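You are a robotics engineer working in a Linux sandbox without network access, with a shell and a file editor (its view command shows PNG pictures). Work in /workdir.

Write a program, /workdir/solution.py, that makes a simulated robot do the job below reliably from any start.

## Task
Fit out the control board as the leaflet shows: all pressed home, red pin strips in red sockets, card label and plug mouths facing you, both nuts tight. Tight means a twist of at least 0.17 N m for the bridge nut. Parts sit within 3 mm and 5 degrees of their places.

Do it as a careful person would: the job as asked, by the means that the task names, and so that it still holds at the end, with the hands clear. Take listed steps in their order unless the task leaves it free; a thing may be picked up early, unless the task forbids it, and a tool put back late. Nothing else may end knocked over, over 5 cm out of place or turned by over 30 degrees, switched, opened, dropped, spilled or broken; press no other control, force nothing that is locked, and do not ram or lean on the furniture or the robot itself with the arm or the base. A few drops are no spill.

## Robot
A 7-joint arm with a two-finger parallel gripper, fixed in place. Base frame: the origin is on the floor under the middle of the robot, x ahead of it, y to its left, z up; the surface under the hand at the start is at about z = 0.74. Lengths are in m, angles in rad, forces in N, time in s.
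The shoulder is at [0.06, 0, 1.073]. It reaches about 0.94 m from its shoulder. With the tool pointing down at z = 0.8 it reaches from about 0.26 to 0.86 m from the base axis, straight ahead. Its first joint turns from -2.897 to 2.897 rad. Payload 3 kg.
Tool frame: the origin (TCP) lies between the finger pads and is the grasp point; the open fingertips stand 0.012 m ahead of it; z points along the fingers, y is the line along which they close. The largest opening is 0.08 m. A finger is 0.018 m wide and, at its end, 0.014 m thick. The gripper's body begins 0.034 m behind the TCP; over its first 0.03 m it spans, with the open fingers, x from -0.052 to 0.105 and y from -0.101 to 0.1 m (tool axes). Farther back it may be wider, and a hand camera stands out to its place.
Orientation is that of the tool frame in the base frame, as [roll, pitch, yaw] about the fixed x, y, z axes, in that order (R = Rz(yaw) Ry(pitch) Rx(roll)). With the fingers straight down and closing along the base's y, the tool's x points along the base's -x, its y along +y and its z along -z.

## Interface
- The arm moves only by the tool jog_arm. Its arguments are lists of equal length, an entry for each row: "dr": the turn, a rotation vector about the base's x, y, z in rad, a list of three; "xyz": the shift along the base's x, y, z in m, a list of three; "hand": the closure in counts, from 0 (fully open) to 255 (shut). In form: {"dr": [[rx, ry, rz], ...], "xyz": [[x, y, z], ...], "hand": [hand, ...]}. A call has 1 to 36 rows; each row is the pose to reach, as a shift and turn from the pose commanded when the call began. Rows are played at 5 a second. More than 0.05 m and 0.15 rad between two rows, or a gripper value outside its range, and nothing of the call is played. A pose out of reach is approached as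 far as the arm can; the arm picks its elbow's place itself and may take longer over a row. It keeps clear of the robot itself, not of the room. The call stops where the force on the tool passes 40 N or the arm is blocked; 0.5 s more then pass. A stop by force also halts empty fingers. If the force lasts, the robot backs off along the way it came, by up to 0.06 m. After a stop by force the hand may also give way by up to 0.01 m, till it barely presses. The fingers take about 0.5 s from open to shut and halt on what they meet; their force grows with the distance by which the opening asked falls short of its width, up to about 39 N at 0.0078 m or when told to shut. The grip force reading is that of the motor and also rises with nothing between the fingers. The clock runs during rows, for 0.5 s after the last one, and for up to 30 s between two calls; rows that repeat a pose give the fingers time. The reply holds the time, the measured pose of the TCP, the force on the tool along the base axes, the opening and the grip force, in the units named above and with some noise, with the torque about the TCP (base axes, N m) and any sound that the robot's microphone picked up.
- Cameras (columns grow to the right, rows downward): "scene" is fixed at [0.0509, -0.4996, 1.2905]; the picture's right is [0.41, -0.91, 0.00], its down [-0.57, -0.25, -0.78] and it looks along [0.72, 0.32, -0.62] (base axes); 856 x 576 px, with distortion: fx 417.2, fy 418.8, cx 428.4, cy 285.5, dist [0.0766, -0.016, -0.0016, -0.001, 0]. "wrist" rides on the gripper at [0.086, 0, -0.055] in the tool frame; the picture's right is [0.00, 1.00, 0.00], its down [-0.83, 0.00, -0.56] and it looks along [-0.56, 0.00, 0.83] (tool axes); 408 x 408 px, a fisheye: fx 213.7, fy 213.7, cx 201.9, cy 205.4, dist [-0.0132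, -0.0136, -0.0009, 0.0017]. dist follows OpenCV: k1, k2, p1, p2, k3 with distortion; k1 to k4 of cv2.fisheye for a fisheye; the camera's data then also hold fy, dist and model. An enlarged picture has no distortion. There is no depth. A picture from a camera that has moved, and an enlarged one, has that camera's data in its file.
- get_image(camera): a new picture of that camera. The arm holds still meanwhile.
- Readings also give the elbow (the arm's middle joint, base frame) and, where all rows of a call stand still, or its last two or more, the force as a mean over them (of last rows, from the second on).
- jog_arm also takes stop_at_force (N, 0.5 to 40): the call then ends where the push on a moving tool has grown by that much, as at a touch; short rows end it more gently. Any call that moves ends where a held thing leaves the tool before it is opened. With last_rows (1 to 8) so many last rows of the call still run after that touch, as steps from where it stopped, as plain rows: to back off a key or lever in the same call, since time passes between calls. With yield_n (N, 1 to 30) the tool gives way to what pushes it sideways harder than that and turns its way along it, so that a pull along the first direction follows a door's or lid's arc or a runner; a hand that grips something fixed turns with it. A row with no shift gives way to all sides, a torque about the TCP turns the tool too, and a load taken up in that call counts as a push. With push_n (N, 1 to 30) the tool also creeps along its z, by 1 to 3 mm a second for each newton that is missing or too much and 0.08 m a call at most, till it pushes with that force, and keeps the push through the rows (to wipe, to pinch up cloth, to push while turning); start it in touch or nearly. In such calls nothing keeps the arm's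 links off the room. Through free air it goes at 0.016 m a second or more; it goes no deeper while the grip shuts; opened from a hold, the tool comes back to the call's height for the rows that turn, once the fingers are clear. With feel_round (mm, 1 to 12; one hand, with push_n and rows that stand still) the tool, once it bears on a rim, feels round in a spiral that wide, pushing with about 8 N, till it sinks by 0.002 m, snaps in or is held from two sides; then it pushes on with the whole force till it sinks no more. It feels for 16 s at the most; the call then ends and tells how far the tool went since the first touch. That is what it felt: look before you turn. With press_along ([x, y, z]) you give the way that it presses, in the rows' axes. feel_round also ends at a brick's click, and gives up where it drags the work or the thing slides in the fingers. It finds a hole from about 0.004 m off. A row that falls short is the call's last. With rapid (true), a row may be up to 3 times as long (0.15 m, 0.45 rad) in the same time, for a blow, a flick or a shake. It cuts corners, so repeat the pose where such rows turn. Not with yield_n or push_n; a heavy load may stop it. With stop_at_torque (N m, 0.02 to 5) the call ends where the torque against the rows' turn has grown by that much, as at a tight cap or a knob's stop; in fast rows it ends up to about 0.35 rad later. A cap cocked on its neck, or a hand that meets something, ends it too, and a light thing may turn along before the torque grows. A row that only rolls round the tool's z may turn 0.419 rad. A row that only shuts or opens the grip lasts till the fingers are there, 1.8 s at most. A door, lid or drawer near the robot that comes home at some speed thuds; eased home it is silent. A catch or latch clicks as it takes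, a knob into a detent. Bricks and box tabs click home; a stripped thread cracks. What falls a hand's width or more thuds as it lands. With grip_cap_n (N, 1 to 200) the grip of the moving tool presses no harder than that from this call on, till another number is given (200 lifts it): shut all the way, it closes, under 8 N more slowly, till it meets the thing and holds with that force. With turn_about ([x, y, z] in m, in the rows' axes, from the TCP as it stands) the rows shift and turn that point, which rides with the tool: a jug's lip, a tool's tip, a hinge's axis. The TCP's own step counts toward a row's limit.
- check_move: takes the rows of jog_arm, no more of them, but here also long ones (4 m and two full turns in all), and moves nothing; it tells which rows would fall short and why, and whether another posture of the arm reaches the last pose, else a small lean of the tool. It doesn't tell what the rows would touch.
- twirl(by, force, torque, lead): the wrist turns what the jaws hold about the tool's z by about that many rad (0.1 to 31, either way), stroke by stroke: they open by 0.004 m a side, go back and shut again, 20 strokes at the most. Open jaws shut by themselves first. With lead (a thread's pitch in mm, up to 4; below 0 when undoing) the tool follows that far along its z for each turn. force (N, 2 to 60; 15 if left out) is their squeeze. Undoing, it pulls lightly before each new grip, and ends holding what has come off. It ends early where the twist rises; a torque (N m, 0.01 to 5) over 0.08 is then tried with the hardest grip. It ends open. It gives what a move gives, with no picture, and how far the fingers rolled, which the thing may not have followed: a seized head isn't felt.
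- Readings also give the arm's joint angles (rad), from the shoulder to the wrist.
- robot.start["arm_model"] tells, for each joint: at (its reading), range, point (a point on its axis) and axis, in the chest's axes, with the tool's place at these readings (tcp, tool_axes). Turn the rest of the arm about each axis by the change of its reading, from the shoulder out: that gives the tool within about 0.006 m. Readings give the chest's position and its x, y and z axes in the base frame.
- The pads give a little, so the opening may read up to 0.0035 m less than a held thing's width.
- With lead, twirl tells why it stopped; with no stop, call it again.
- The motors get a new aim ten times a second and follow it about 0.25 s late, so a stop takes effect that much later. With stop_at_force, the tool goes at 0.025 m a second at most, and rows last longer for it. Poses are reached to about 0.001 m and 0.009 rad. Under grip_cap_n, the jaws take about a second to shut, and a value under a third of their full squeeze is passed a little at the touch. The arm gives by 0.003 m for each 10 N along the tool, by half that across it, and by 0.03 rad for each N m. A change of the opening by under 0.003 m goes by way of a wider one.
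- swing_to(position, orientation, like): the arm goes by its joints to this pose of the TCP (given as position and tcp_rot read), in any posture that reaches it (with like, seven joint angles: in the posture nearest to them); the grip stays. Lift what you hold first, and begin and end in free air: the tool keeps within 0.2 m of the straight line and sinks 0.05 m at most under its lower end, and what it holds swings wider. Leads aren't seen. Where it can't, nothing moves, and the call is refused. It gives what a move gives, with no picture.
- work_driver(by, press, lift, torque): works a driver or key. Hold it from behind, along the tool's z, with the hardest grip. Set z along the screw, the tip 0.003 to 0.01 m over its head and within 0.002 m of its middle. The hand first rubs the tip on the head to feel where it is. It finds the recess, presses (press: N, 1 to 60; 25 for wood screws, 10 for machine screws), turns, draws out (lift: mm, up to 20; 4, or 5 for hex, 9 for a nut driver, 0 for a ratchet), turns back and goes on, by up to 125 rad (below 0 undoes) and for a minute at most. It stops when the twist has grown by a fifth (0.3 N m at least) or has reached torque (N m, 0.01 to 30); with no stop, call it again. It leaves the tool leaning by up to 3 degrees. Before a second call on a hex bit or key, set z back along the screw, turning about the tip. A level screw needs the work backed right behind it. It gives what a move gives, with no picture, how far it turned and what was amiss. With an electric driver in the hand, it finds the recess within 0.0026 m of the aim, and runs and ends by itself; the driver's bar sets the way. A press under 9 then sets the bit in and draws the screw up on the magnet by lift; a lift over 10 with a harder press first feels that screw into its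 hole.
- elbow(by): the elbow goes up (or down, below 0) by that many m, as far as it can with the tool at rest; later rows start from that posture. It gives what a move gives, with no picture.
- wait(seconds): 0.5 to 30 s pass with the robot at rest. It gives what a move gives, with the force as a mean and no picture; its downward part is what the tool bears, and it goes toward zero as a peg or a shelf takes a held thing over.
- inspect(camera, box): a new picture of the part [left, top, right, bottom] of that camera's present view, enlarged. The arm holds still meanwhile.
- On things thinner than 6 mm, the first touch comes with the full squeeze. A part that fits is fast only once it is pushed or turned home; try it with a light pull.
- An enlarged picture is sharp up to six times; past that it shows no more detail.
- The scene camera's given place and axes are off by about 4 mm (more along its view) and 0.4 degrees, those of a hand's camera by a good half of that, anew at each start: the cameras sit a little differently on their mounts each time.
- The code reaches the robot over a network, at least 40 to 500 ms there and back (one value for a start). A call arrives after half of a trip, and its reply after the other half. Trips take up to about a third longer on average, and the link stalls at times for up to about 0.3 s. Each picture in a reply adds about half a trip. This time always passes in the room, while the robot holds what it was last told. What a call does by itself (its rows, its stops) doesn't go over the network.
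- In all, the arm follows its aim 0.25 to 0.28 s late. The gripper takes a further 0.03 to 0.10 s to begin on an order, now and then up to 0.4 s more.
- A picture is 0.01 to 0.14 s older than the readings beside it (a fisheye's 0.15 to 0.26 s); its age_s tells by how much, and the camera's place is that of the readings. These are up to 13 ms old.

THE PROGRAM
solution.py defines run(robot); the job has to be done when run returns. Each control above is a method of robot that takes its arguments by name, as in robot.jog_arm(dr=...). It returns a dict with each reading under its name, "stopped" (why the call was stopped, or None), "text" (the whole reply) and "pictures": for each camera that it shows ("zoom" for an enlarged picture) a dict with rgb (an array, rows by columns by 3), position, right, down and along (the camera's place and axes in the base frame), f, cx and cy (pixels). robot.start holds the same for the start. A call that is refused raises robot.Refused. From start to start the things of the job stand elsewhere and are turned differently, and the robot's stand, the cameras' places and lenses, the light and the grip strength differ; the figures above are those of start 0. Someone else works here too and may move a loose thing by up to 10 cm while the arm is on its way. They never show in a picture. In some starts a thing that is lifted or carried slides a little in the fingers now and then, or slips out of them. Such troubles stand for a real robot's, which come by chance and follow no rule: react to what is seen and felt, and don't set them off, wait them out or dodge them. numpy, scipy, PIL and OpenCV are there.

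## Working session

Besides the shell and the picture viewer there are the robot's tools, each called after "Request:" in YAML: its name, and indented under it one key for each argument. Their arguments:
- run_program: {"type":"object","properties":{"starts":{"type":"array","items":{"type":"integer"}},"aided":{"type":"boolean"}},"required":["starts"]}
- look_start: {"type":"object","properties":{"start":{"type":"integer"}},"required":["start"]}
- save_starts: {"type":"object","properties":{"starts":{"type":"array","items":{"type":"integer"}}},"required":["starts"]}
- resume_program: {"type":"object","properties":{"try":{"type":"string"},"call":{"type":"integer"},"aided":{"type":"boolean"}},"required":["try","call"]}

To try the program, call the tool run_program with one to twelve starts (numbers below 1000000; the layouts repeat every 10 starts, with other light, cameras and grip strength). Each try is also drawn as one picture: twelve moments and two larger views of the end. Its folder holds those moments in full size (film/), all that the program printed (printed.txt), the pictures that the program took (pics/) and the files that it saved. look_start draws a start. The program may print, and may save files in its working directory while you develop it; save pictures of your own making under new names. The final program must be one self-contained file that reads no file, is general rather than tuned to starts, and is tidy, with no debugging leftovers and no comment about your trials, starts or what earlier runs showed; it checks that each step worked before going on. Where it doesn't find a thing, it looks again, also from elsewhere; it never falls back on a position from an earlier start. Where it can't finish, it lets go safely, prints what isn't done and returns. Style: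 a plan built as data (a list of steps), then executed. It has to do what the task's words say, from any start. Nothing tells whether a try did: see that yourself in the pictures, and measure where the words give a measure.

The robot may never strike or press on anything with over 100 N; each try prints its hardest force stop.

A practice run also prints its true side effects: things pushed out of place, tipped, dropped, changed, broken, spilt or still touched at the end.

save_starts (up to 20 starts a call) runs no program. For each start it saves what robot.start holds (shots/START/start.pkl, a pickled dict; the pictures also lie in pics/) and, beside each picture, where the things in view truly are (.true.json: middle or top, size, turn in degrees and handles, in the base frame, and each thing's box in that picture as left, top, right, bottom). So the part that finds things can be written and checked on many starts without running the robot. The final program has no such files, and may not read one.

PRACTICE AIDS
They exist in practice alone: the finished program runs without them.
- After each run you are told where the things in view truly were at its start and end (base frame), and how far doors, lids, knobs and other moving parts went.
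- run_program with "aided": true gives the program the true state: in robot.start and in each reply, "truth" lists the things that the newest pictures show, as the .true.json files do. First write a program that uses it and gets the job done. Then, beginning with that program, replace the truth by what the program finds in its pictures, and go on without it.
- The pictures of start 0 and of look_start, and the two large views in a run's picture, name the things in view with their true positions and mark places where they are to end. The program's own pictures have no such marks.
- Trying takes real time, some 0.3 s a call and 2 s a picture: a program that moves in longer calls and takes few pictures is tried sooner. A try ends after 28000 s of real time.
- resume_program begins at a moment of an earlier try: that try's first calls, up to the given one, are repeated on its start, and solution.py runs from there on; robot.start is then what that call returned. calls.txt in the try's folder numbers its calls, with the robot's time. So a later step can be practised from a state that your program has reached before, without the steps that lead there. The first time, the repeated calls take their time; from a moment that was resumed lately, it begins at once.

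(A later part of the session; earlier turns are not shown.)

```bash
cd /workdir; cat src/55_look.py src/60_plan.py
```

```text
# ---------------------------------------------------------------- looking round

KIT = [BLUE_DRIVER] * 4 + [GOLD_DRIVER] * 2 + FUSES + [PLUG] * 3 + [STICK, CARD, RADIO, RELAY, NUT, NUT]
SURVEY_HEIGHT, TILE = 0.36, 0.23
CALIBRATION_STOPS = [  # the hand's yaw and pitch; the azimuth, slant and length of the line of sight
    (0, 0, 50, 36, 0.25), (0, 0, -50, 36, 0.25), (0, 25, 0, 15, 0.16), (0, 0, 0, 44, 0.19),
    (90, 0, 45, 32, 0.22), (160, 20, 160, 15, 0.25), (-90, 0, -45, 32, 0.22)]


@dataclass(eq=False)
class Place:
    """A point that is to be seen closely from several sides."""
    point: np.ndarray
    views: list = field(default_factory=list)
    wanted: int = 2
    radius: float = 32 * MM


def merged(points, reach=19 * MM):
    """One point for each huddle of points."""
    huddles = []
    for point in points:
        near = next((huddle for huddle in huddles if norm((np.mean(huddle, 0) - point)[:2]) < reach), None)
        if near is None:
            huddles.append([point])
        else:
            near.append(point)
    return [np.mean(huddle, 0) for huddle in huddles]


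class Lookout:
    """Keeps the world in step with what the wrist camera shows."""

    def __init__(self, arm):
        self.arm, self.world, self.camera = arm, arm.world, arm.camera
        self.surveys, self.calibrated = 0, False

    def missing(self):
        kinds = KIT + [BRIDGE]
        for thing in self.world.loose + self.world.fitted:
            kinds.remove(thing.kind)
        return kinds

    def aimed(self, R, point, azimuth, slant, distance):
        """The tool's pose for a line of sight that falls on a point, slanting from the vertical toward an azimuth."""
        sight = np.sin(np.radians(slant)) * bearing(azimuth) - np.cos(np.radians(slant)) * UP
        return pose(R, point - distance * sight - R @ self.camera.mount[:3, 3])

    def roomy(self, T):
        heights = self.world.heights()
        return heights.gap(apply(T, self.arm.outline()), heights.far) > 10 * MM and self.arm.chain.reaches(T, heights)

    def sweep(self):
        """Wide views and enlarged tiles of the whole table, each time from somewhat elsewhere."""
        offset = np.array([(0, 0), (0.07, 0.07), (0.03, -0.07)][self.surveys % 3])
        self.surveys += 1
        wide, tiles, side = [], [], np.sign(self.arm.T[1, 3] + 1e-9)
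        for x, rows, way in ((0.40, (0.39, 0.62), side), (0.62, (0.85,), -side)):
            for y in way * TILE * np.array([2, 0, -2]):
                self.arm.travel(pose(downward(0), (*(offset + (x, 0.9 * y)), self.world.level + SURVEY_HEIGHT)))
                wide.append(self.arm.wide_view())
                tiles += [self.arm.close_view(np.array([row, y + k * TILE / 2, self.world.level]), 0.56 * TILE)
                          for row in rows for k in SIDES]
        return wide, tiles

    def feel_level(self, tiles):
        """Learn the table's height by a light touch where it is bare."""
        arm, world = self.arm, self.world
        avoid = [point for view in tiles for point, _ in strays(view, world.things, world.table, world.level)]
        spot = next(world.free_spots(avoid=avoid), None)
        if spot is None:
            raise Trouble("no bare spot on the table")
        arm.asked = 0
        arm.travel(pose(downward(0), spot + (FINGERTIP + 15 * MM) * UP))
        arm.push(3, 16)
        world.level = arm.T[2, 3] - FINGERTIP - 0.3 * MM
        arm.rise(0.05)
        arm.asked = WIDEST

    def calibrate(self):
        """Learn the camera's mounting errors from views of the board from all round."""
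        board, views = self.world.fixtures[BOARD], []
        board.T[2, 3] = self.world.level
        for yaw, pitch, azimuth, slant, distance in CALIBRATION_STOPS:
            stops = (self.aimed(downward(yaw, pitch), board.T[:3, 3], azimuth, slant, distance + more) for more in (0, 0.05, 0.1))
            stop = next(filter(self.roomy, stops), None)
            if stop is not None:
                self.arm.travel(stop)
                views += [self.arm.close_view(apply(board.T, [0.055 * k, 0, 0.015]), 0.045) for k in SIDES]
        for spreads in (2 * ROUGH, 1.4 * ROUGH, ROUGH, FINE):
            board.T = fit_camera(self.camera, BOARD.shape, board.T, views, spreads)
        self.calibrated = board.exact = match(BOARD.shape, board.T, views).edges > 0.7
        if not board.exact:
            raise Trouble("the camera's views of the board don't agree")

    def refit_fixtures(self, wide, tiles):
        """Find the board, trays and leaflet, or follow them where they are still about in place."""
        world = self.world
        lost = [kind for kind in (BOARD, DRIVER_TRAY, FITTINGS_TRAY, LEAFLET) if kind not in world.fixtures]
        for kind in (BOARD, DRIVER_TRAY, FITTINGS_TRAY):
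            if kind not in lost and match(kind.shape, fit(kind.shape, world.fixtures[kind].T, tiles, ROUGH, ON_TABLE), tiles).edges < 0.3:
                lost.append(kind)
        if lost:
            world.table, found = find_fixtures(wide, tiles, world.level)
            for kind in lost:
                if found[kind] is None:
                    raise Trouble(f"the {kind.name} isn't in sight")
                world.place(kind, found[kind].T)
            world.place(LEAFLET_FOOT, foot_of(world.fixtures[LEAFLET], world.level).T)
        if not self.calibrated:
            self.feel_level(tiles)
            self.calibrate()
            for view in wide + tiles:
                view.correct()
        elif not world.fixtures[BOARD].exact:
            world.place(BOARD, fit(BOARD.shape, world.fixtures[BOARD].T, tiles, ROUGH, ON_TABLE))
            self.examine(world.fixtures[BOARD])
        for kind in (DRIVER_TRAY, FITTINGS_TRAY, LEAFLET):
            T = world.fixtures[kind].T
            T = shifted(T, (world.level + 7 * MM * (kind is LEAFLET) - T[2, 3]) * UP)
            world.place(kind, fit(kind.shape, T, tiles, ROUGH, ON_TABLE), exact=True)

    def survey(self):
        """Look over the whole table and bring the list of loose things up to date."""
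        world = self.world
        self.arm.asked = WIDEST
        wide, tiles = self.sweep()
        if not world.fixtures:
            self.camera.cast = colour_cast(tiles)
        self.refit_fixtures(wide, tiles)
        world.loose = [thing for thing in world.loose if self.still_there(thing, tiles)]
        if BRIDGE in self.missing():
            found = find_bridge(tiles, world.things, world.level)
            if found:
                world.loose.append(Thing(BRIDGE, found.T))
        tried = []
        while set(self.missing()) - {BRIDGE}:
            points = [point for view in tiles for point, _ in strays(view, world.things, world.table, world.level)]
            points = [np.r_[point[:2], world.floor(point) + 9 * MM] for point in points]
            points = [apply(T, kind.shape.middle - depth * UP) for kind in (CARD, STICK) if kind in self.missing()
                      for T, depth in world.holders(kind)] + points
            points = merged([point for point in points if all(norm((point - other)[:2]) > 10 * MM for other in tried)])
            if not points:
                break
            tried += points
            places = [Place(point) for point in points]
            self.take_stock(places)
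            tiles += [view for place in places for view in place.views]
        for tray_thing in (world.fixtures[DRIVER_TRAY], world.fixtures[FITTINGS_TRAY]):
            tray_thing.T = fit(tray_thing.kind.shape, tray_thing.T, tiles, FINE[:3], ON_TABLE)

    def still_there(self, thing, tiles):
        showing = [view for view in tiles if view.inside(thing.middle)]
        matches = [match(thing.kind.shape, thing.T, [view], self.world.screens(thing.middle, thing)) for view in showing]
        return any(m.edges > 0.3 and m.colour > 0.5 for m in matches)

    def serves(self, T, place, heights):
        """Whether the camera would see a place well from there, and from a new side."""
        eye = T @ self.camera.mount
        sight = place.point - eye[:3, 3]
        if not (0.15 < norm(sight) < 0.3 and 20 < degrees_between(sight, -UP) < 50):
            return False
        if degrees_between(sight, eye[:3, 2]) > 38 or (sight @ T[:3, 2]) < -sight @ T[:3, 0]:
            return False
        if any(degrees_between(sight, place.point - view.eye) < 36 for view in place.views):
            return False
        return heights.gap(place.point - np.outer(np.arange(12, 150, 3) * MM, unit(sight))) > 4 * MM

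    def vantage(self, place, places, heights):
        """A pose from which to see a place and as many of the others as may be, and the places that it serves."""
        here = self.arm.T
        for pitch, distance in ((0, 0.215), (-20, 0.24), (-35, 0.28), (20, 0.26)):
            stops = []
            for yaw in (yaw_of(here), 0, 60, -60, 120, -120, 180):
                for aside, slant in itertools.product((-60, -35, 0, 35, 60), (28, 40, 48)):
                    T = self.aimed(downward(yaw, pitch), place.point, yaw + aside, slant, distance)
                    if self.serves(T, place, heights):
                        served = [other for other in places if self.serves(T, other, heights)]
                        effort = 3 * norm((T - here)[:3, 3]) + degrees_apart(T, here) / 45 + abs(wrapped(yaw)) / 200
                        stops.append((effort - len(served) + abs(slant - 42) / 20, T, served))
            for _, T, served in sorted(stops, key=lambda stop: stop[0]):
                if self.roomy(T):
                    return T, served
        return None, []

    def look_at(self, places, *without):
        """Give each place its close views, sharing the stops."""
        heights = self.world.heights(*without)
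        while places := [place for place in places if len(place.views) < place.wanted]:
            first = min(places, key=lambda place: norm(place.point - self.arm.T[:3, 3]))
            stop, served = self.vantage(first, places, heights)
            if stop is None:
                first.wanted = len(first.views)
                continue
            self.arm.travel(stop)
            for place in served:
                place.views.append(self.arm.close_view(place.point, place.radius))

    def examine(self, thing):
        """Fix the pose of the bridge or the board by close views of both its ends."""
        shape = thing.kind.shape
        places = [Place(apply(thing.T, [0.075 * side, 0, 0.012]), radius=0.05) for side in SIDES]
        self.look_at(places, thing)
        views = [view for place in places for view in place.views]
        screens = [screen for place in places for screen in self.world.screens(place.point, thing)]
        give = ON_TABLE if thing.kind is BOARD else FREE
        T = polished(shape, fit(shape, thing.T, views, 1.5 * ROUGH, give, screens=screens), views, screens, give)
        if match(shape, T, views, screens).edges < 0.55:
            if thing in self.world.loose:
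                self.world.loose.remove(thing)
            raise Trouble(f"the {thing.kind.name} isn't where it was")
        if thing.kind is BOARD:
            self.world.place(BOARD, T, exact=True)
        else:
            thing.T, thing.exact, thing.views = T, True, views

    def take_stock(self, places):
        """Look closely at places and add what lies there to the loose things; doubtful ones get more views."""
        world, found = self.world, []
        for last in (False, False, True):
            self.look_at(places)
            doubtful = []
            for place in places:
                if len(place.views) < 2 or any(norm(thing.middle - place.point) < 12 * MM for _, thing in found):
                    continue
                matches = world.identify(set(self.missing()) - {BRIDGE}, place.point, place.views)
                if not matches or not matches[0][1].fair:
                    continue
                kind, best = matches[0]
                if best.good or last and best.edges > 0.6 and best.lead > 10:
                    found.append((best, Thing(kind, best.T, True, place.views)))
                else:
                    place.point, place.wanted = apply(best.T, kind.shape.middle), len(place.views) + 1
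                    doubtful.append(place)
            places = doubtful
        for _, thing in sorted(found, key=lambda item: -item[0].score / item[0].views):
            if thing.kind in self.missing() and not any(overlap(thing, other) for other in world.loose + world.fitted):
                world.loose.append(thing)


# ---------------------------------------------------------------- choosing grips

CLEARANCE, RELEASE = 0.8 * MM, 3 * MM
JAW_ROOM = {5 * MM: 0, 3 * MM: 0.6, 1.8 * MM: 1.6}  # between each open pad and the thing, and what that costs
EASY_FIT, EASY_TURN, EASY_CARRY, DARING = 3, 9.2, 6, 30  # what a move may cost


@lru_cache(None)
def profile(kind, axis):
    """A kind seen along one of its axes: a grid of points, and how far it extends each way at each of them."""
    corners, across = kind.shape.corners, np.arange(3) != axis
    lines = [spaced(a, b, kind.shape.step / 3) if keep else [0] for a, b, keep in zip(corners.min(0), corners.max(0), across)]
    points = np.stack(np.meshgrid(*lines), -1).reshape(-1, 3)
    lo, hi = np.full(len(points), np.inf), np.full(len(points), -np.inf)
    for solid in kind.solids:
        middle, half = (solid.lo + solid.hi) / 2, (solid.hi - solid.lo) / 2
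        inside = (np.abs(points - middle) <= half)[:, across].all(1)
        depth = np.full(len(points), half[axis])
        if solid.round and axis < 2:
            depth = np.sqrt(np.maximum(half[0] ** 2 - (points - middle)[:, 1 - axis] ** 2, 0))
        lo[inside] = np.minimum(lo, middle[axis] - depth)[inside]
        hi[inside] = np.maximum(hi, middle[axis] + depth)[inside]
    return points[hi > lo], lo[hi > lo], hi[hi > lo]


@dataclass
class Pinch:
    """How the pads meet a kind when the tool stands at G in the kind's frame."""
    G: np.ndarray
    area: float = 0.0           # of the smaller of the two contacts, in mm squared
    width: float = 0.0
    centre: np.ndarray = None   # of the contacts

    @classmethod
    def at(cls, kind, G):
        axis = np.abs(G[:3, 1]).argmax()
        points, lo, hi = profile(kind, axis)
        x, z = ((points - G[:3, 3]) @ G[:3, [0, 2]]).T
        outside = np.maximum(np.abs(x) - PAD.hi[0], np.maximum(z - PAD.hi[2], PAD.lo[2] - z))
        near, under = outside < 0.7 * MM, outside < 0
        if not under.any() or z.min() < PALM.hi[2] + 5 * MM:
            return cls(G)
        bottom, top = lo[near].min(), hi[near].max()
        touched = min(under & (hi > top - 0.6 * MM), under & (lo < bottom + 0.6 * MM), key=np.count_nonzero)
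        if not touched.any() or top - bottom > WIDEST - 12 * MM:
            return cls(G)
        G = G.copy()
        G[axis, 3] = (bottom + top) / 2
        return cls(G, np.count_nonzero(touched) * (kind.step / 3) ** 2, top - bottom, points[touched].mean(0))
< truncated lines 292-301 >
...ch at each offset along the pads."""
    R = closing_along(axis, degrees)
    extent = (kind.shape.corners - kind.shape.middle) @ R
    reach = min(extent[:, 0].max(), 0.06)
    found = []
    for offset in np.linspace(-1, 1, 9) * reach:
        depths = np.arange(extent[:, 2].min() + 3 * MM, extent[:, 2].max() + 6 * MM, MM) - FINGERTIP
        options = [Pinch.at(kind, pose(R, kind.shape.middle + R @ [offset, 0, depth])) for depth in depths]
        fullest = max(option.area for option in options)
        found += [option for option in options if option.area > 0.97 * fullest][:1]
    return found


@dataclass
class Move:
    """Take a thing, which has the pose start once the jaws have shut, and bring it to the pose goal."""
    thing: Thing
    start: np.ndarray
    pinch: Pinch
    opening: float
    goal: np.ndarray
    way: str    # into its "socket", into a "holder", onto the "table", or by a "drag"
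    cost: float = 0.0


def tilt_of(R):
    return degrees_between(R[:3, 2], -UP)


def squared(R):
    """The nearest attitude in which one of a thing's axes is vertical."""
    axis = R[:3, np.abs(R[2, :3]).argmax()]
    return least_turn(axis, UP * np.sign(axis[2])) @ R[:3, :3]


def resting(kind, R, spot):
    middle = R @ kind.shape.middle
    return pose(R, spot - [middle[0], middle[1], (kind.shape.corners @ R[2]).min() - RESTING])


def safe_lean(kind, R, hinge):
    """How far a kind that stands in attitude R may lean about a level hinge and still drop back on its feet."""
    corners = (kind.shape.corners - kind.shape.middle) @ R.T
    feet = corners[corners[:, 2] < corners[:, 2].min() + MM]
    return 0.62 * np.degrees(np.arctan2(np.abs(feet @ np.cross(hinge, UP)).max(), -feet[0, 2]))


def breadth(thing, tool):
    """The opening that just spans a thing."""
    return 2 * np.abs(apply(inverse(tool) @ thing.T, thing.kind.shape.corners)[:, 1]).max()


def attitudes(thing, axes):
    """Ways to shut the jaws on a thing: its pose afterwards, the closing axis and the tool's turn about that."""
    spins = range(0, 180, 15) if thing.kind.round and thing.tilt < 30 else (0,)
    for spin, axis in itertools.product(spins, axes):
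        T = thing.T @ pose(turn("z", spin))
        closing = T[:3, axis]
        if abs(closing[2]) * np.ptp(thing.kind.shape.corners[:, axis]) < MM and abs(closing[2]) < 0.45:
            T = turned(T, least_turn(closing, closing * [1, 1, 0]), thing.middle)
        for degrees in range(0, 360, 3):
            if abs(closing[2]) < 0.45 and tilt_of(T[:3, :3] @ closing_along(axis, degrees)) < 56:
                yield T, axis, degrees


def carrying(kind):
    """The cost of a grip that only has to carry the thing."""
    return lambda pinch: np.inf if pinch.area < 8 else (
        16 / np.sqrt(pinch.area) + 2 * norm(pinch.centre - kind.shape.middle) / kind.shape.radius)


class Planner:
    """Finds the next move that brings a thing nearer to its seat on the board."""

    def __init__(self, world, chain, seat):
        self.world, self.chain, self.seat = world, chain, seat
        self.reached, self.prospects = {}, {}

    def next_move(self, things):
        """The simplest move for one of some like things; failing all, one that clears a neighbour away."""
        for tactic, limit in ((self.direct, EASY_FIT), (self.stand_up, EASY_TURN), (self.restage, EASY_CARRY),
                              (self.drag, EASY_CARRY), (self.direct, DARING), (self.stand_up, DARING),
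                              (self.restage, DARING), (self.snatch, DARING)):
            for thing in things:
                if move := tactic(thing, self.world.heights(thing), limit):
                    return move
        for other in sorted(self.world.loose, key=lambda other: norm(other.middle - things[0].middle)):
            if other not in things and norm(other.middle - things[0].middle) < other.kind.shape.radius + 0.07:
                if move := self.restage(other, self.world.heights(other), DARING, onward=False):
                    return move
        return None

    def reaches(self, T, heights):
        if self.chain.spare(T) < 0:
            return False
        key = (np.round(T[:3, :3] * 10).astype(int).tobytes(), np.round(T[:3, 3] / 0.02).astype(int).tobytes())
        if key not in self.reached:
            self.reached[key] = self.chain.reaches(T, heights) and self.chain.posture(shifted(T, 0.05 * UP)) is not None
        return self.reached[key]

    def promising(self, kind, T, heights):
        """Whether there is an easy move for a thing that was set down so."""
        thing = Thing(kind, pose(squared(T), T[:3, 3]), True)
        key = np.round(thing.T * 500).astype(int).tobytes()
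        if key not in self.prospects:
            self.prospects[key] = self.direct(thing, heights, EASY_FIT) or self.stand_up(thing, heights, EASY_TURN)
        return self.prospects[key]

    def options(self, thing, heights, axes, goals, worth):
        """Grips that seem to leave room for the hand, each with its goals, the cheapest first."""
        options, shape = [], thing.kind.shape
        for (T, axis, degrees), flip in itertools.product(attitudes(thing, axes), (0, 180)):
            G = pose(closing_along(axis, degrees) @ turn("z", flip), shape.middle)
            if self.chain.spare(T @ G) > -shape.radius and heights.gap(apply(T @ G, BODY_POINTS)) > -shape.radius:
                cost, ends = tilt_of(T @ G) / 25, sorted(goals(T, G), key=lambda end: end[0])
                options += [(cost + ends[0][0] + worth(pinch), cost, T, pinch.G @ pose(turn("z", flip)), pinch.width, ends)
                            for pinch in pinches(thing.kind, axis, degrees) if ends]
        return sorted(options, key=lambda option: option[0])

    def search(self, thing, heights, limit, way, axes, goals, worth, look_ahead=False):
        """The cheapest move to one of goals(T, G), which are (cost, pose); worth(pinch) is a grip's cost."""
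        kind, best = thing.kind, None
        for least, base, T, G, width, ends in self.options(thing, heights, axes, goals, worth):
            if least > limit - 0.2 * bool(best):
                break
            span = breadth(thing, T @ G)
            if span > WIDEST - 10 * MM:
                continue
            gaps = {room: hand_gap(T @ G, heights, finger_points(width, span + 2 * room)) for room in JAW_ROOM}
            room = next(room for room in JAW_ROOM if min(gaps[room], CLEARANCE) > min(max(gaps.values()), CLEARANCE) - 0.3 * MM)
            G = inverse(T) @ shifted(T @ G, max(CLEARANCE - gaps[room], 0) * UP)
            base += JAW_ROOM[room]
            if base + ends[0][0] + worth(Pinch.at(kind, G)) > limit or not self.reaches(T @ G, heights):
                continue
            for extra, goal in ends:
                gap = hand_gap(goal @ G, heights, finger_points(width, width + 2 * RELEASE))
                pinch = Pinch.at(kind, inverse(goal) @ shifted(goal @ G, max(CLEARANCE - gap, 0) * UP))
                if (base + extra + worth(pinch) < limit and self.reaches(goal @ pinch.G, heights)
                        and hand_gap(T @ pinch.G, heights, finger_points(pinch.width, span + 2 * room)) > CLEARANCE / 2
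                        and (not look_ahead or self.promising(kind, goal, heights))):
                    limit = base + extra + worth(pinch)
                    best = Move(thing, T, pinch, span + 2 * room, goal, way, limit)
                    break
        return best

    def direct(self, thing, heights, limit):
        """Straight into the socket, with a full grip across the thing's depth."""
        kind = thing.kind
        seats = [self.seat @ pose(turn("z", spin)) for spin in range(0, 360, 30 if kind.round else 360 if kind.handed else 180)]
        fullest, length = max(pinch.area for pinch in pinches(kind, 1, 180)), np.ptp(kind.shape.corners[:, 0])

        def goals(_, G):
            return [(tilt_of(G) / 10, seat) for seat in seats if tilt_of(G) < (1 if kind in (NUT, BRIDGE) else 25)]

        def worth(pinch):
            if pinch.area < 0.4 * fullest or abs(pinch.centre[0]) > 0.17 * length:
                return np.inf
            return 4 * (1 - pinch.area / fullest) + 13 * abs(pinch.centre[0]) / length

        return self.search(thing, heights, limit, "socket", [1], goals, worth) if thing.tilt < 60 else None

    def stand_up(self, thing, heights, limit):
        """Turn a lying thing a quarter, onto its feet or into a holder in a tray."""
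        if thing.tilt < 45:
            return None
        kind, spots = thing.kind, list(itertools.islice(self.world.free_spots(thing), 2))
        holding = bool(kind.holders) and thing.tilt < 135
        seats = [shifted(T, -depth * UP) @ pose(turn("z", spin)) for T, depth in self.world.holders(kind) for spin in (0, 180)
                 if heights.at(apply(T, kind.shape.corners * [1, 1, 0])).max() < T[2, 3] + 1.5 * MM]

        def goals(T, G):
            hinge, found = squared(T) @ G[:3, 1], []
            for side in SIDES:
                R = rotmat(side * hinge * np.pi / 2) @ squared(T)
                if R[2, 2] < squared(T)[2, 2] + 0.5:
                    continue
                for lean in np.arange(0, 10 if holding else safe_lean(kind, R, hinge), 3):
                    leaning = rotmat(-side * np.radians(lean) * hinge) @ R
                    tool = leaning @ G[:3, :3]
                    cost = lean / 4 + tilt_of(tool) / 25
                    if tilt_of(tool) > (42 if tool[2, 0] < 0 else 55):
                        continue
                    if holding:
                        found += [(cost, seat @ pose(R.T @ leaning)) for seat in seats]
                    else:
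                        found += [(cost + abs(yaw) / 200 + k, resting(kind, turn("z", yaw - yaw_of(tool)) @ leaning, spot))
                                  for k, spot in enumerate(spots) for yaw in (0, 45, -45, 90, -90)]
            return found

        return self.search(thing, heights, limit, "holder" if holding else "table", range(3), goals, carrying(kind), holding)

    def restage(self, thing, heights, limit, onward=True):
        """Lay a thing on the bare table; if it is to go onward, where it can be taken the right way."""
        kind, spots = thing.kind, itertools.islice(self.world.free_spots(thing), 3)
        if kind.holders and thing.tilt < 45:
            return None
        stages = [(k, resting(kind, turn("z", yaw) @ squared(thing.T), spot)) for k, spot in enumerate(spots) for yaw in range(0, 360, 30)]
        stages = [(k, T) for k, T in stages if heights.gap(apply(T, kind.shape.cloud), heights.far) > -13 * MM]

        def goals(_, G):
            return [(k / 2 + abs(wrapped(yaw_of(stage @ G))) / 200, stage) for k, stage in stages]

        look_ahead = onward and (thing.tilt < 45 or limit < DARING)
        return self.search(thing, heights, limit, "table", range(3), goals, carrying(kind), look_ahead)

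    def snatch(self, thing, heights, limit):
        """Take a thing that is nearly out of reach any way at all, askew or off centre, and lay it on the bare table."""
        cloud = apply(thing.T, thing.kind.shape.cloud)

        def grip(lean_x, lean_y, yaw, *offset):
            T = pose(rotmat(np.radians([lean_x, lean_y, 0])) @ downward(yaw), thing.middle) @ pose(p=np.array(offset) * MM)
            local = apply(inverse(T), cloud)
            between = (np.abs(local[:, 0]) < PAD.hi[0]) & (local[:, 2] > PAD.lo[2]) & (local[:, 2] < PAD.hi[2])
            return T, between, local[between, 1], breadth(thing, T) + 6 * MM

        def cost(values):
            T, between, across, opening = grip(*values)
            fingers, body = apply(T, finger_points(0, opening)[::3]), apply(T, BODY_POINTS)
            sunk = np.r_[heights.at(fingers, heights.near) - fingers[:, 2], heights.at(body, heights.wide) - body[:, 2]]
            faults = (np.clip(sunk / MM + 1.5, 0, 3).sum() / 10 + max(-self.chain.spare(T), 0) / MM
                      + max(opening - WIDEST, 0) / MM + 50 * max(0.2 - between.mean(), 0))
            if faults or not self.reaches(T, heights):
                return limit + 1 + faults
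            askew = np.degrees(np.arccos(min(np.abs(T[:3, 1] @ thing.T[:3, :3]).max(), 1)))
            return (2 / between.mean() + askew / 10 + abs(across.mean()) / (10 * MM) + 6 * abs(T[2, 1])
                    + 3 * ramp(self.chain.spare(T), 6 * MM, 0))

        bounds = [(-55, 55), (-55, 55), (-180, 180), (-14, 14), (-30, 30), (-20, 8)]
        best = differential_evolution(cost, bounds, strategy="rand1bin", maxiter=110, popsize=11, recombination=0.9, tol=0, polish=False)
        tool, between, across, opening = grip(*best.x)
        start = shifted(thing.T, -across.mean() * tool[:3, 1])
        pinch = Pinch(inverse(start) @ tool, between.sum(), np.ptp(across))
        for spot, yaw in itertools.product(self.world.free_spots(thing), (0, 180, 90, -90)):
            goal = resting(thing.kind, turn("z", yaw - yaw_of(tool)) @ start[:3, :3], spot)
            goal = shifted(goal, max(CLEARANCE - hand_gap(goal @ pinch.G, heights, finger_points(0, opening)), 0) * UP)
            if best.fun < limit and goal[2, 3] < start[2, 3] + 0.01 and self.reaches(goal @ pinch.G, heights):
                return Move(thing, start, pinch, opening, goal, "table", best.fun)
        return None

    def drag(self, thing, heights, limit):
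        """Slide a flat thing under the shut fingertips to where the jaws fit round it."""
        cloud, tips = apply(thing.T, thing.kind.shape.cloud), finger_points(0)
        if np.ptp(cloud[:, 2]) > 9 * MM:
            return None
        over = np.r_[thing.middle[:2], cloud[:, 2].max() + FINGERTIP]
        tools = [pose(downward(yaw), over) @ pose(p=(x * MM, y * MM, 0))
                 for x, y in sorted(itertools.product((0, -3.5, 3.5, -7, 7), (0, -6, 6, -12, 12)), key=lambda at: np.hypot(*at))
                 for yaw in sorted(range(-180, 180, 15), key=abs)]
        tools = [T for T in tools if hand_gap(T, heights, tips) > 2 * MM and self.reaches(T, heights)]
        ring = np.array([radius * MM * bearing(a) for radius in range(12, 40, 3) for a in range(0, 360, 10)])
        ways = [np.outer(np.arange(3, length + 1, 3) * MM, bearing(a)) for length in (12, 21, 30, 45, 60) for a in range(0, 360, 15)]
        ways = [way for way in ways if heights.gap(cloud + way[:, None]).min() > -MM
                and heights.gap(cloud + way[-1], heights.near) > -MM]
        ways.sort(key=lambda way: np.mean(heights.at(thing.middle + way[-1] + ring) > thing.middle[2]) + norm(way[-1]))
        for way in ways[:40:2] if tools else ():
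            tool = next((T for T in tools if all(hand_gap(shifted(T, shift), heights, tips) > 2 * MM for shift in way[::-2])), None)
            goal = shifted(thing.T, way[-1])
            if tool is not None and self.restage(Thing(thing.kind, goal, True), heights, limit):
                return Move(thing, thing.T, Pinch(inverse(thing.T) @ tool), 0, goal, "drag")
        return None
```

```bash
cd /workdir && cat src/30_view.py
```

```text
# ---------------------------------------------------------------- pictures

WOOD_TINT = np.array([0.21, -0.38])
LOG_LEVELS = np.log(np.arange(256, dtype=np.float32) + 25)


def sample(image, at):
    at = np.asarray(at, np.float32)
    return cv2.remap(image, at[..., 0], at[..., 1], cv2.INTER_LINEAR, borderMode=cv2.BORDER_REPLICATE)


def tints(rgb):
    """Log ratios of red and blue to green."""
    level = np.log(rgb.astype(np.float32) + 6)
    return level[..., [0, 2]] - level[..., 1:2]


def colour_maps(rgb, cast, usual):
    """How well each pixel agrees with each of the COLOURS, from 0 to 255; usual is the picture's brightness."""
    a, b = np.moveaxis(tints(rgb) - cast.astype(np.float32), -1, 0)
    hue, strength = np.degrees(np.arctan2(b, a)), np.hypot(a, b)
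    light = rgb.max(-1).astype(np.float32) / np.float32(usual)

    def hued(start, end, least):
        return ramp((end - start) / 2 - np.abs(wrapped(hue - (start + end) / 2)), -5, 5) * ramp(strength, least - 0.1, least + 0.1)

    plain = ramp(strength, 0.32, 0.2)
    maps = dict(
        blue=hued(88, 172, 0.3), purple=hued(22, 82, 0.35), red=hued(-32, 22, 0.5), green=hued(190, 252, 0.3),
        yellow=hued(-100, -60, 0.8) * ramp(a, 0.7, 0.55), orange=hued(-70, -35, 0.85) * ramp(a, 0.5, 0.62),
        black=ramp(light, 0.55, 0.3) * ramp(strength, 0.9, 0.6),
        white=ramp(strength, 0.4, 0.28) * ramp(light, 0.3, 0.5) * (0.55 + 0.45 * ramp(light, 1.0, 1.3)),
        grey=plain * ramp(light, 0.25, 0.4), metal=(0.4 + 0.6 * plain) * ramp(strength, 1.0, 0.7) * ramp(light, 0.15, 0.35),
        wood=hued(-76, -46, 0.26) * ramp(strength, 0.95, 0.75) * ramp(light, 0.25, 0.4), any=np.full_like(a, 0.5))
    return np.stack([maps[name] * 255 for name in COLOURS], -1).astype(np.uint8)


def camera_pose(picture):
    axes = np.stack([picture[k] for k in ("right", "down", "along")], 1)
    return pose(Rotation.from_matrix(axes).as_matrix(), picture["position"])


class Camera:
    """The wrist camera: what is given about it, and what has been learnt."""

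    def __init__(self, picture, tool):
        self.mount, self.size = inverse(tool) @ camera_pose(picture), np.array(picture["rgb"].shape[1::-1])
        self.lens = np.array([[picture["f"], 0, picture["cx"]], [0, picture["fy"], picture["cy"]], [0, 0, 1]])
        self.dist = np.array(picture["dist"], float)
        self.error = np.zeros(7)    # of its mounting: turn, shift, and share of the focal length
        self.cast = np.zeros(2)

    def box(self, tool, point, radius):
        """The part of the fisheye picture that holds a ball."""
        local = apply(inverse(tool @ self.mount), point)
        centre = cv2.fisheye.distortPoints((local[:2] / local[2]).reshape(1, 1, 2), self.lens, self.dist).ravel()
        half = np.clip(self.lens[0, 0] * radius / norm(local), 30, 150)
        centre = np.clip(centre, half, self.size - half - 1)
        return [*(centre - half).tolist(), *(centre + half).tolist()]

    def undistorted(self, picture, f=200, size=560):
        pinhole = np.array([[f, 0, size / 2], [0, f, size / 2], [0, 0, 1]])
        maps = cv2.fisheye.initUndistortRectifyMap(self.lens, self.dist, np.eye(3), pinhole, (size, size), cv2.CV_32FC1)
        return dict(picture, rgb=cv2.remap(picture["rgb"], *maps, cv2.INTER_LINEAR), f=f, cx=size / 2, cy=size / 2)


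class View:
    """An undistorted picture with its camera's pose and the hand that stood in front of it."""

    def __init__(self, picture, camera, opening):
        self.rgb, self.camera, self.given_f = np.ascontiguousarray(picture["rgb"]), camera, picture["f"]
        self.given, self.centre = camera_pose(picture), np.array([picture["cx"], picture["cy"]])
        self.usual = max(np.median(self.rgb.max(-1)), 70)
        self.tool, self.hand = self.given @ inverse(camera.mount), hand_screen(opening)
        self.correct()

    def correct(self):
        error = self.camera.error
        self.frame, self.f = self.given @ pose(rotmat(error[:3]), error[3:6]), self.given_f * (1 + error[6])
        self.eye = self.frame[:3, 3]

    @property
    @lru_cache(24)
    def soft(self):
        return cv2.GaussianBlur(cv2.LUT(self.rgb, LOG_LEVELS), (0, 0), 0.8)

    def colours(self, points):
        u, v = np.round(self.pixels(points)).astype(int).T
        return colour_maps(self.rgb[v, u], self.camera.cast, self.usual)

    def pixels(self, points):
        q = (points - self.eye) @ self.frame[:3, :3]
        return q[..., :2] / np.maximum(q[..., 2:], 1e-3) * self.f + self.centre

    def rays(self, pixels):
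        flat = (np.asarray(pixels, float) - self.centre) / self.f
        return unit(np.concatenate([flat, np.ones_like(flat[..., :1])], -1) @ self.frame[:3, :3].T)

    def on_plane(self, pixels, z):
        ray = self.rays(pixels)
        return self.eye + ray * ((z - self.eye[2]) / np.minimum(ray[..., 2:], -1e-3))

    def scale(self, point):
        """Pixels to the metre at that point."""
        return self.f / max((point - self.eye) @ self.frame[:3, 2], 0.01)

    def inside(self, points, border=3):
        uv = self.pixels(points)
        return ((uv > border) & (uv < np.array(self.rgb.shape[1::-1]) - 1 - border)).all(-1)

    def shows(self, points, screens=()):
        """Which points are in the picture and behind neither the hand nor the screens (pose, lo, hi)."""
        seen = self.inside(points)
        for T, lo, hi in [(self.tool, *self.hand), *screens]:
            back = inverse(T)
            seen[seen] = ~blocked(apply(back, points[seen]), apply(back, self.eye), lo, hi)
        return seen

    def edge_offsets(self, uv, normal, spread):
        """How far along its normal the nearest clear edge lies from each pixel, and how clear it is."""
        t = np.linspace(-2.5 * spread, 2.5 * spread, 21)
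        at = (uv[:, None] + t[:, None] * normal[:, None]).astype(np.float32)
        half = max(0.6, spread / 6) * normal[:, None].astype(np.float32)
        step = norm(sample(self.soft, at + half) - sample(self.soft, at - half))
        top = step.max(1, keepdims=True)
        weight = (step / (top + 1e-6)) ** 2 * step / (step + 0.15) * np.exp(-0.5 * (t / spread) ** 2)
        offset = weight @ t / (weight.sum(1) + 1e-9)
        return 1.3 * offset, top[:, 0] ** 2 / (top[:, 0] ** 2 + 0.06 ** 2)

    def edge_match(self, uv, normal, slack):
        """From 0 to 1: whether an edge that runs the right way passes within slack of each pixel."""
        at = uv[:, None] + np.linspace(-slack, slack, 5)[:, None] * normal[:, None]
        steps = [norm(sample(self.soft, at + d[:, None]) - sample(self.soft, at - d[:, None]))
                 for d in (normal, normal[:, ::-1] * [-1, 1])]
        clear = np.maximum(steps[0] - 1.5 * steps[1], 0).max(1)
        return clear ** 2 / (clear ** 2 + 0.05 ** 2)


def hand_screen(opening):
    """The boxes of the hand that can hide something from its camera, a little enlarged."""
    boxes = [(PALM.lo, PALM.hi + 2 * MM)]
    for solid, side in itertools.product(FINGER, SIDES):
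        ends = (np.array([solid.lo - 0.5 * MM, solid.hi + MM]) + [0, opening / 2, 0]) * [1, side, 1]
        boxes.append((ends.min(0), ends.max(0)))
    return tuple(np.array(boxes).transpose(1, 0, 2))


# ---------------------------------------------------------------- fitting shapes to pictures

ROUGH = np.array([1.8, 1.6, 1.4, 1.2, 1.0, 0.8, 0.6, 0.45]) * MM
FINE = np.array([0.6, 0.45, 0.35, 0.25, 0.2, 0.15]) * MM
FREE = np.array([0.3, 0.3, 0.3, 0.01, 0.01, 0.01])
UPRIGHT = np.array([1e-6, 1e-6, 0.3, 0.01, 0.01, 0.01])
ON_TABLE = np.array([1e-6, 1e-6, 0.3, 0.02, 0.02, 1e-7])


def outline(shape, T, view, screens=()):
    """Visible edge samples: world points, pixels, picture normals, pixels moved per metre, and worth."""
    index, local, worth = shape.edges_seen(apply(inverse(T), view.eye), view.inside(apply(T, shape.edge)))
    points = apply(T, local)
    seen = view.shows(points, screens)
    index, points = index[seen], points[seen]
    uv = view.pixels(points)
    along = unit(view.pixels(points + 1e-4 * shape.tangent[index] @ T[:3, :3].T) - uv)
    normal = along[:, ::-1] * [-1, 1]
    depth = (points - view.eye) @ view.frame[:3, 2]
    lean = -(normal * (uv - view.centre)).sum(1) / view.f
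    rate = np.c_[normal, lean] @ view.frame[:3, :3].T * (view.f / depth)[:, None]
    return points, uv, normal, rate, worth[seen]


def edge_terms(shape, T, view, spread, screens=()):
    """Linearised edge errors: points, pixels per metre, offsets in pixels and robust weights."""
    points, uv, normal, rate, worth = outline(shape, T, view, screens)
    if not len(points):
        return points, rate, np.zeros(0), np.zeros(0)
    spread = max(1.2, spread * view.scale(points.mean(0)))
    offset, clear = view.edge_offsets(uv, normal, spread)
    return points, rate, offset, worth * clear / (1 + (offset / (1.2 * spread)) ** 2)


def stepped(T, about, step):
    return shifted(turned(T, rotmat(step[:3]), about), step[3:6])


def fit(shape, T, views, spreads, give=FREE, axes=np.eye(3), screens=(), anchor=None):
    """Move a shape onto the edges in the views. Springs tie it to the anchor: give is their play in turn and shift."""
    anchor = T if anchor is None else anchor
    frame = np.kron(np.eye(2), axes)
    spring = frame @ np.diag(1 / np.asarray(give) ** 2) @ frame.T
    for spread in spreads:
        middle = apply(T, shape.middle)
        stretch = np.r_[rotvec(T[:3, :3] @ anchor[:3, :3].T), middle - apply(anchor, shape.middle)]
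        normal, pull = spring.copy(), -spring @ stretch
        for view in views:
            points, rate, offset, weight = edge_terms(shape, T, view, spread, screens)
            J = np.c_[np.cross(points - middle, rate), rate]
            normal, pull = normal + J.T @ (J * weight[:, None]), pull + J.T @ (weight * offset)
        T = stepped(T, middle, np.linalg.solve(normal, pull))
    return T


def fit_camera(camera, shape, T, views, spreads):
    """Fit the camera's mounting errors along with the place of a shape that stands on the table."""
    spring = np.diag(1 / np.r_[ON_TABLE, [0.003] * 3, [0.002] * 3, 0.003] ** 2)
    for spread in spreads:
        middle = apply(T, shape.middle)
        normal, pull = spring.copy(), -spring @ np.r_[np.zeros(6), camera.error]
        for view in views:
            points, rate, offset, weight = edge_terms(shape, T, view, spread)
            q, a = (points - view.eye) @ view.frame[:3, :3], rate @ view.frame[:3, :3]
            J = np.c_[np.cross(points - middle, rate), rate, -np.cross(q, a), -a, (a * q)[:, :2].sum(1)]
            normal, pull = normal + J.T @ (J * weight[:, None]), pull + J.T @ (weight * offset)
        step = np.linalg.solve(normal, pull)
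        T, camera.error = stepped(T, middle, step[:6]), camera.error + step[6:]
        for view in views:
            view.correct()
    return T


EDGE_PAR, AREA_WORTH = 0.45, 0.5


@dataclass
class Match:
    """How well a shape at a pose agrees with some views."""
    T: np.ndarray
    score: float    # grows with all that it explains, in mm of edge
    edges: float    # share of its edges that were found
    colour: float   # share of its faces that have the right colour
    length: float   # mm of edge that were in view
    views: int
    lead: float = np.inf    # of its score over that of the pose turned back to front

    @property
    def fair(self):
        return self.edges > 0.45 and self.colour > 0.4 and self.score > 12 * self.views

    @property
    def good(self):
        return self.fair and self.edges > 0.75 and self.length > 60 and self.lead > 20


def match(shape, T, views, screens=()):
    length = found = area = right = 1e-9
    for view in views:
        points, uv, normal, _, worth = outline(shape, T, view, screens)
        if not len(points):
            continue
        worth = worth * shape.step / MM
        length += worth.sum()
        found += worth @ view.edge_match(uv, normal, max(0.7, 0.25 * MM * view.scale(points.mean(0))))
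        skin = apply(T, shape.skin)
        telling = view.inside(skin) & (shape.skin_colour != COLOURS.index("any"))
        index, size = shape.skin_seen(apply(inverse(T), view.eye), telling)
        seen = view.shows(skin[index], screens)
        index, size = index[seen], size[seen] / MM ** 2
        area += size.sum()
        right += size @ view.colours(skin[index])[np.arange(len(index)), shape.skin_colour[index]] / 255
    score = found - EDGE_PAR * length + AREA_WORTH * (right - area / 2)
    return Match(T, score, found / length, right / area, length, len(views))


# ---------------------------------------------------------------- searching for a part in any attitude

CELL, SPAN, SHIFT, BINS, SPINS = 1.2 * MM, 19, 9, 8, 30
SIDE = 2 * SPAN + 1
SHIFTS = np.array([s for s in itertools.product(range(-SHIFT, SHIFT + 1), repeat=2) if sum(s) % 2 == 0 and np.hypot(*s) < SHIFT + 1])


def sphere(n):
    z, angle = 1 - (2 * np.arange(n) + 1) / n, np.arange(n) * np.pi * (3 - np.sqrt(5))
    return np.c_[np.sqrt(1 - z * z) * np.cos(angle), np.sqrt(1 - z * z) * np.sin(angle), z]


def facing(along):
    """Camera axes (right, down, along) that look along a direction."""
    right = unit(np.cross(along, UP if abs(along[2]) < 0.99 else np.array([1.0, 0, 0])))
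    return np.c_[right, np.cross(along, right), along]


LOOKS = np.array([facing(d) for d in sphere(220)])
ATTITUDES = np.array([look @ turn("z", 360 * k / SPINS) for look in LOOKS for k in range(SPINS)])


def nearest_attitude(frames):
    look = (frames[:, :, 2] @ LOOKS[:, :, 2].T).argmax(1)
    spin = np.arctan2((frames[:, :, 0] * LOOKS[look, :, 1]).sum(1), (frames[:, :, 0] * LOOKS[look, :, 0]).sum(1))
    return look * SPINS + np.round(spin * SPINS / (2 * np.pi)).astype(int) % SPINS


def thinned(weight, n):
    """Indices of n samples drawn evenly by weight, and the weight that each then stands for."""
    return np.searchsorted(np.cumsum(weight), (np.arange(n) + 0.5) / n * weight.sum()), weight.sum() / n


class Sketches:
    """A shape's edges and colours from all ATTITUDES, as rows of a matrix over the cells of a Patch."""

    def __init__(self, shape, edges=56, faces=40):
        cells, weights = [], []
        for k, look in enumerate(LOOKS):
            eye, frames = shape.middle - 0.25 * look[:, 2], ATTITUDES[k * SPINS:(k + 1) * SPINS, :, :2]
            index, points, worth = shape.edges_seen(eye)
            pick, length = thinned(worth * shape.step / MM, edges)
            tangent = shape.tangent[index[pick]] @ frames
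            channel = np.round(np.arctan2(tangent[..., 0], -tangent[..., 1]) * BINS / np.pi).astype(int) % BINS
            index, area = shape.skin_seen(eye)
            spot, area = thinned(area / MM ** 2, faces)
            channel = np.c_[channel, np.tile(BINS + shape.skin_colour[index[spot]], (SPINS, 1))]
            at = (np.r_[points[pick], shape.skin[index[spot]]] - shape.middle) @ frames / CELL
            at = np.clip(np.round(at).astype(int), -SPAN, SPAN) + SPAN
            cells.append((channel * SIDE + at[..., 1]) * SIDE + at[..., 0])
            weights.append(np.tile(np.r_[np.full(edges, length), np.full(faces, AREA_WORTH * area)], SPINS))
        cells = np.vstack(cells).astype(np.int32)
        self.matrix = sparse.csr_matrix(
            (np.concatenate(weights).astype(np.float32), cells.ravel(), np.arange(len(cells) + 1) * cells.shape[1]),
            shape=(len(cells), (BINS + len(COLOURS)) * SIDE * SIDE))


class Patch:
    """The surroundings of a point in a view: what each cell says for an edge of each direction, and for each colour."""

    def __init__(self, view, point):
        self.eye, self.point, self.axes = view.eye, point, facing(unit(point - view.eye))
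        n = SIDE + 2 * SHIFT

        def spots(per_cell):
            t = (np.arange(n * per_cell) - (n * per_cell - 1) / 2) * CELL / per_cell
            return point + np.stack(np.meshgrid(t, t), -1) @ self.axes[:, :2].T

        def shrunk(image, per_cell):
            return cv2.resize(image, (n * per_cell, n * per_cell), interpolation=cv2.INTER_AREA)

        rgb = shrunk(sample(view.rgb, view.pixels(spots(6))), 3)
        level = cv2.GaussianBlur(np.log(rgb.astype(np.float32) + 25), (0, 0), 0.7)
        gy, gx = np.gradient(level, axis=(0, 1))
        maps = []
        for angle in np.arange(BINS) * np.pi / BINS:
            c, s = np.float32(np.cos(angle)), np.float32(np.sin(angle))
            clear = np.maximum(norm(c * gx + s * gy) - norm(c * gy - s * gx), 0)
            clear = cv2.dilate(clear ** 2 / (clear ** 2 + 0.035 ** 2), np.ones((3, 3)))
            maps.append(shrunk(cv2.GaussianBlur(clear, (0, 0), 1.2), 1) - 0.35)
        colours = colour_maps(rgb, view.camera.cast, view.usual)
        maps += [shrunk(colours[..., k].astype(np.float32), 1) / 255 - 0.5 for k in range(len(COLOURS))]
        maps = np.array(maps) * view.shows(spots(1).reshape(-1, 3)).reshape(n, n)
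        self.colours = maps[BINS:]
        windows = np.lib.stride_tricks.sliding_window_view(maps, (2 * SHIFT + 1,) * 2, axis=(1, 2))
        self.windows = np.ascontiguousarray(windows[..., SHIFTS[:, 1] + SHIFT, SHIFTS[:, 0] + SHIFT]).reshape(-1, len(SHIFTS))

    def area(self, colour):
        """The mm squared that have a colour, near the middle."""
        return (self.colours[COLOURS.index(colour), 14:-14, 14:-14] > 0.1).sum() * (CELL / MM) ** 2

    def rate(self, sketches):
        """Each sketch's best score, and the ray on which the shape's middle then lies."""
        scores = sketches.matrix @ self.windows
        at = self.point + SHIFTS[scores.argmax(1)] * CELL @ self.axes[:, :2].T
        return scores.max(1), unit(at - self.eye)


def alike(kind, A, B, degrees):
    """Whether two attitudes of a kind differ by less than that, front and back being taken as the same."""
    if kind.round:
        return degrees_between(A[:3, 2], B[:3, 2]) < degrees
    return min(degrees_apart(A, B), degrees_apart(A, B[:3, :3] * [-1, -1, 1])) < degrees


def guesses(kind, patches, floor, count):
    """A kind's likeliest upright pose and a few others, with their scores; floor is the height that it may rest on."""
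    rated = [patch.rate(kind.sketches) for patch in patches]
    turns = patches[0].axes @ ATTITUDES.transpose(0, 2, 1)
    picks = [nearest_attitude(turns.transpose(0, 2, 1) @ patch.axes) for patch in patches]
    total = sum(scores[pick] + 15 * (turns[:, 2, 2] > 0.97) for (scores, _), pick in zip(rated, picks))
    found, upright = [], np.argmax(total - 1e3 * (turns[:, 2, 2] < 0.97))
    for k in [upright, *np.argsort(-total)[:400]]:
        R = least_turn(turns[k, :, 2], UP) @ turns[k] if k == upright else turns[k]
        if any(alike(kind, R, T, 22) for T, _ in found):
            continue
        height = floor - ((kind.shape.corners - kind.shape.middle) @ R[2]).min()
        normal, pull = 0.05 * np.outer(UP, UP), 0.05 * height * UP
        for patch, (_, rays), pick in zip(patches, rated, picks):
            across = np.eye(3) - np.outer(rays[pick[k]], rays[pick[k]])
            normal, pull = normal + across, pull + across @ patch.eye
        found.append((pose(R, np.linalg.solve(normal, pull) - R @ kind.shape.middle), total[k]))
        if len(found) > count:
            break
    return found


def reversed_pose(T):
    return T @ pose(turn("z", 180))


def polished(shape, T, views, screens, give=FREE):
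    for _ in range(4):
        before, T = T, fit(shape, T, views, np.r_[ROUGH[4:], FINE], give, screens=screens)
        if norm(apply(T, shape.corners) - apply(before, shape.corners)).max() < 0.25 * MM:
            break
    return T


def best_match(kind, starts, views, screens, bonus=lambda T: 0):
    """Refine each starting pose and keep the one that explains the views best, the right way round."""
    def either_way(T):
        poses = (T, reversed_pose(T)) if kind.handed else (T,)
        best, *others = sorted((match(kind.shape, P, views, screens) for P in poses), key=lambda m: -m.score)
        best.lead = best.score - others[0].score if others else np.inf
        best.score += bonus(T)
        return best

    rough = sorted((either_way(fit(kind.shape, T, views, ROUGH, screens=screens)) for T in starts),
                   key=lambda m: -m.score)
    close = [m for m in rough[:2] if m.score > 0.6 * rough[0].score > 0 and m.edges > 0.3]
    best = max([either_way(polished(kind.shape, m.T, views, screens)) for m in close] or rough, key=lambda m: m.score)
    if close and best.T[2, 2] > 0.96:
        level = turned(best.T, least_turn(best.T[:3, 2], UP), apply(best.T, kind.shape.middle))
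        best = max(best, either_way(polished(kind.shape, level, views, screens, UPRIGHT)), key=lambda m: m.score)
    return best
```

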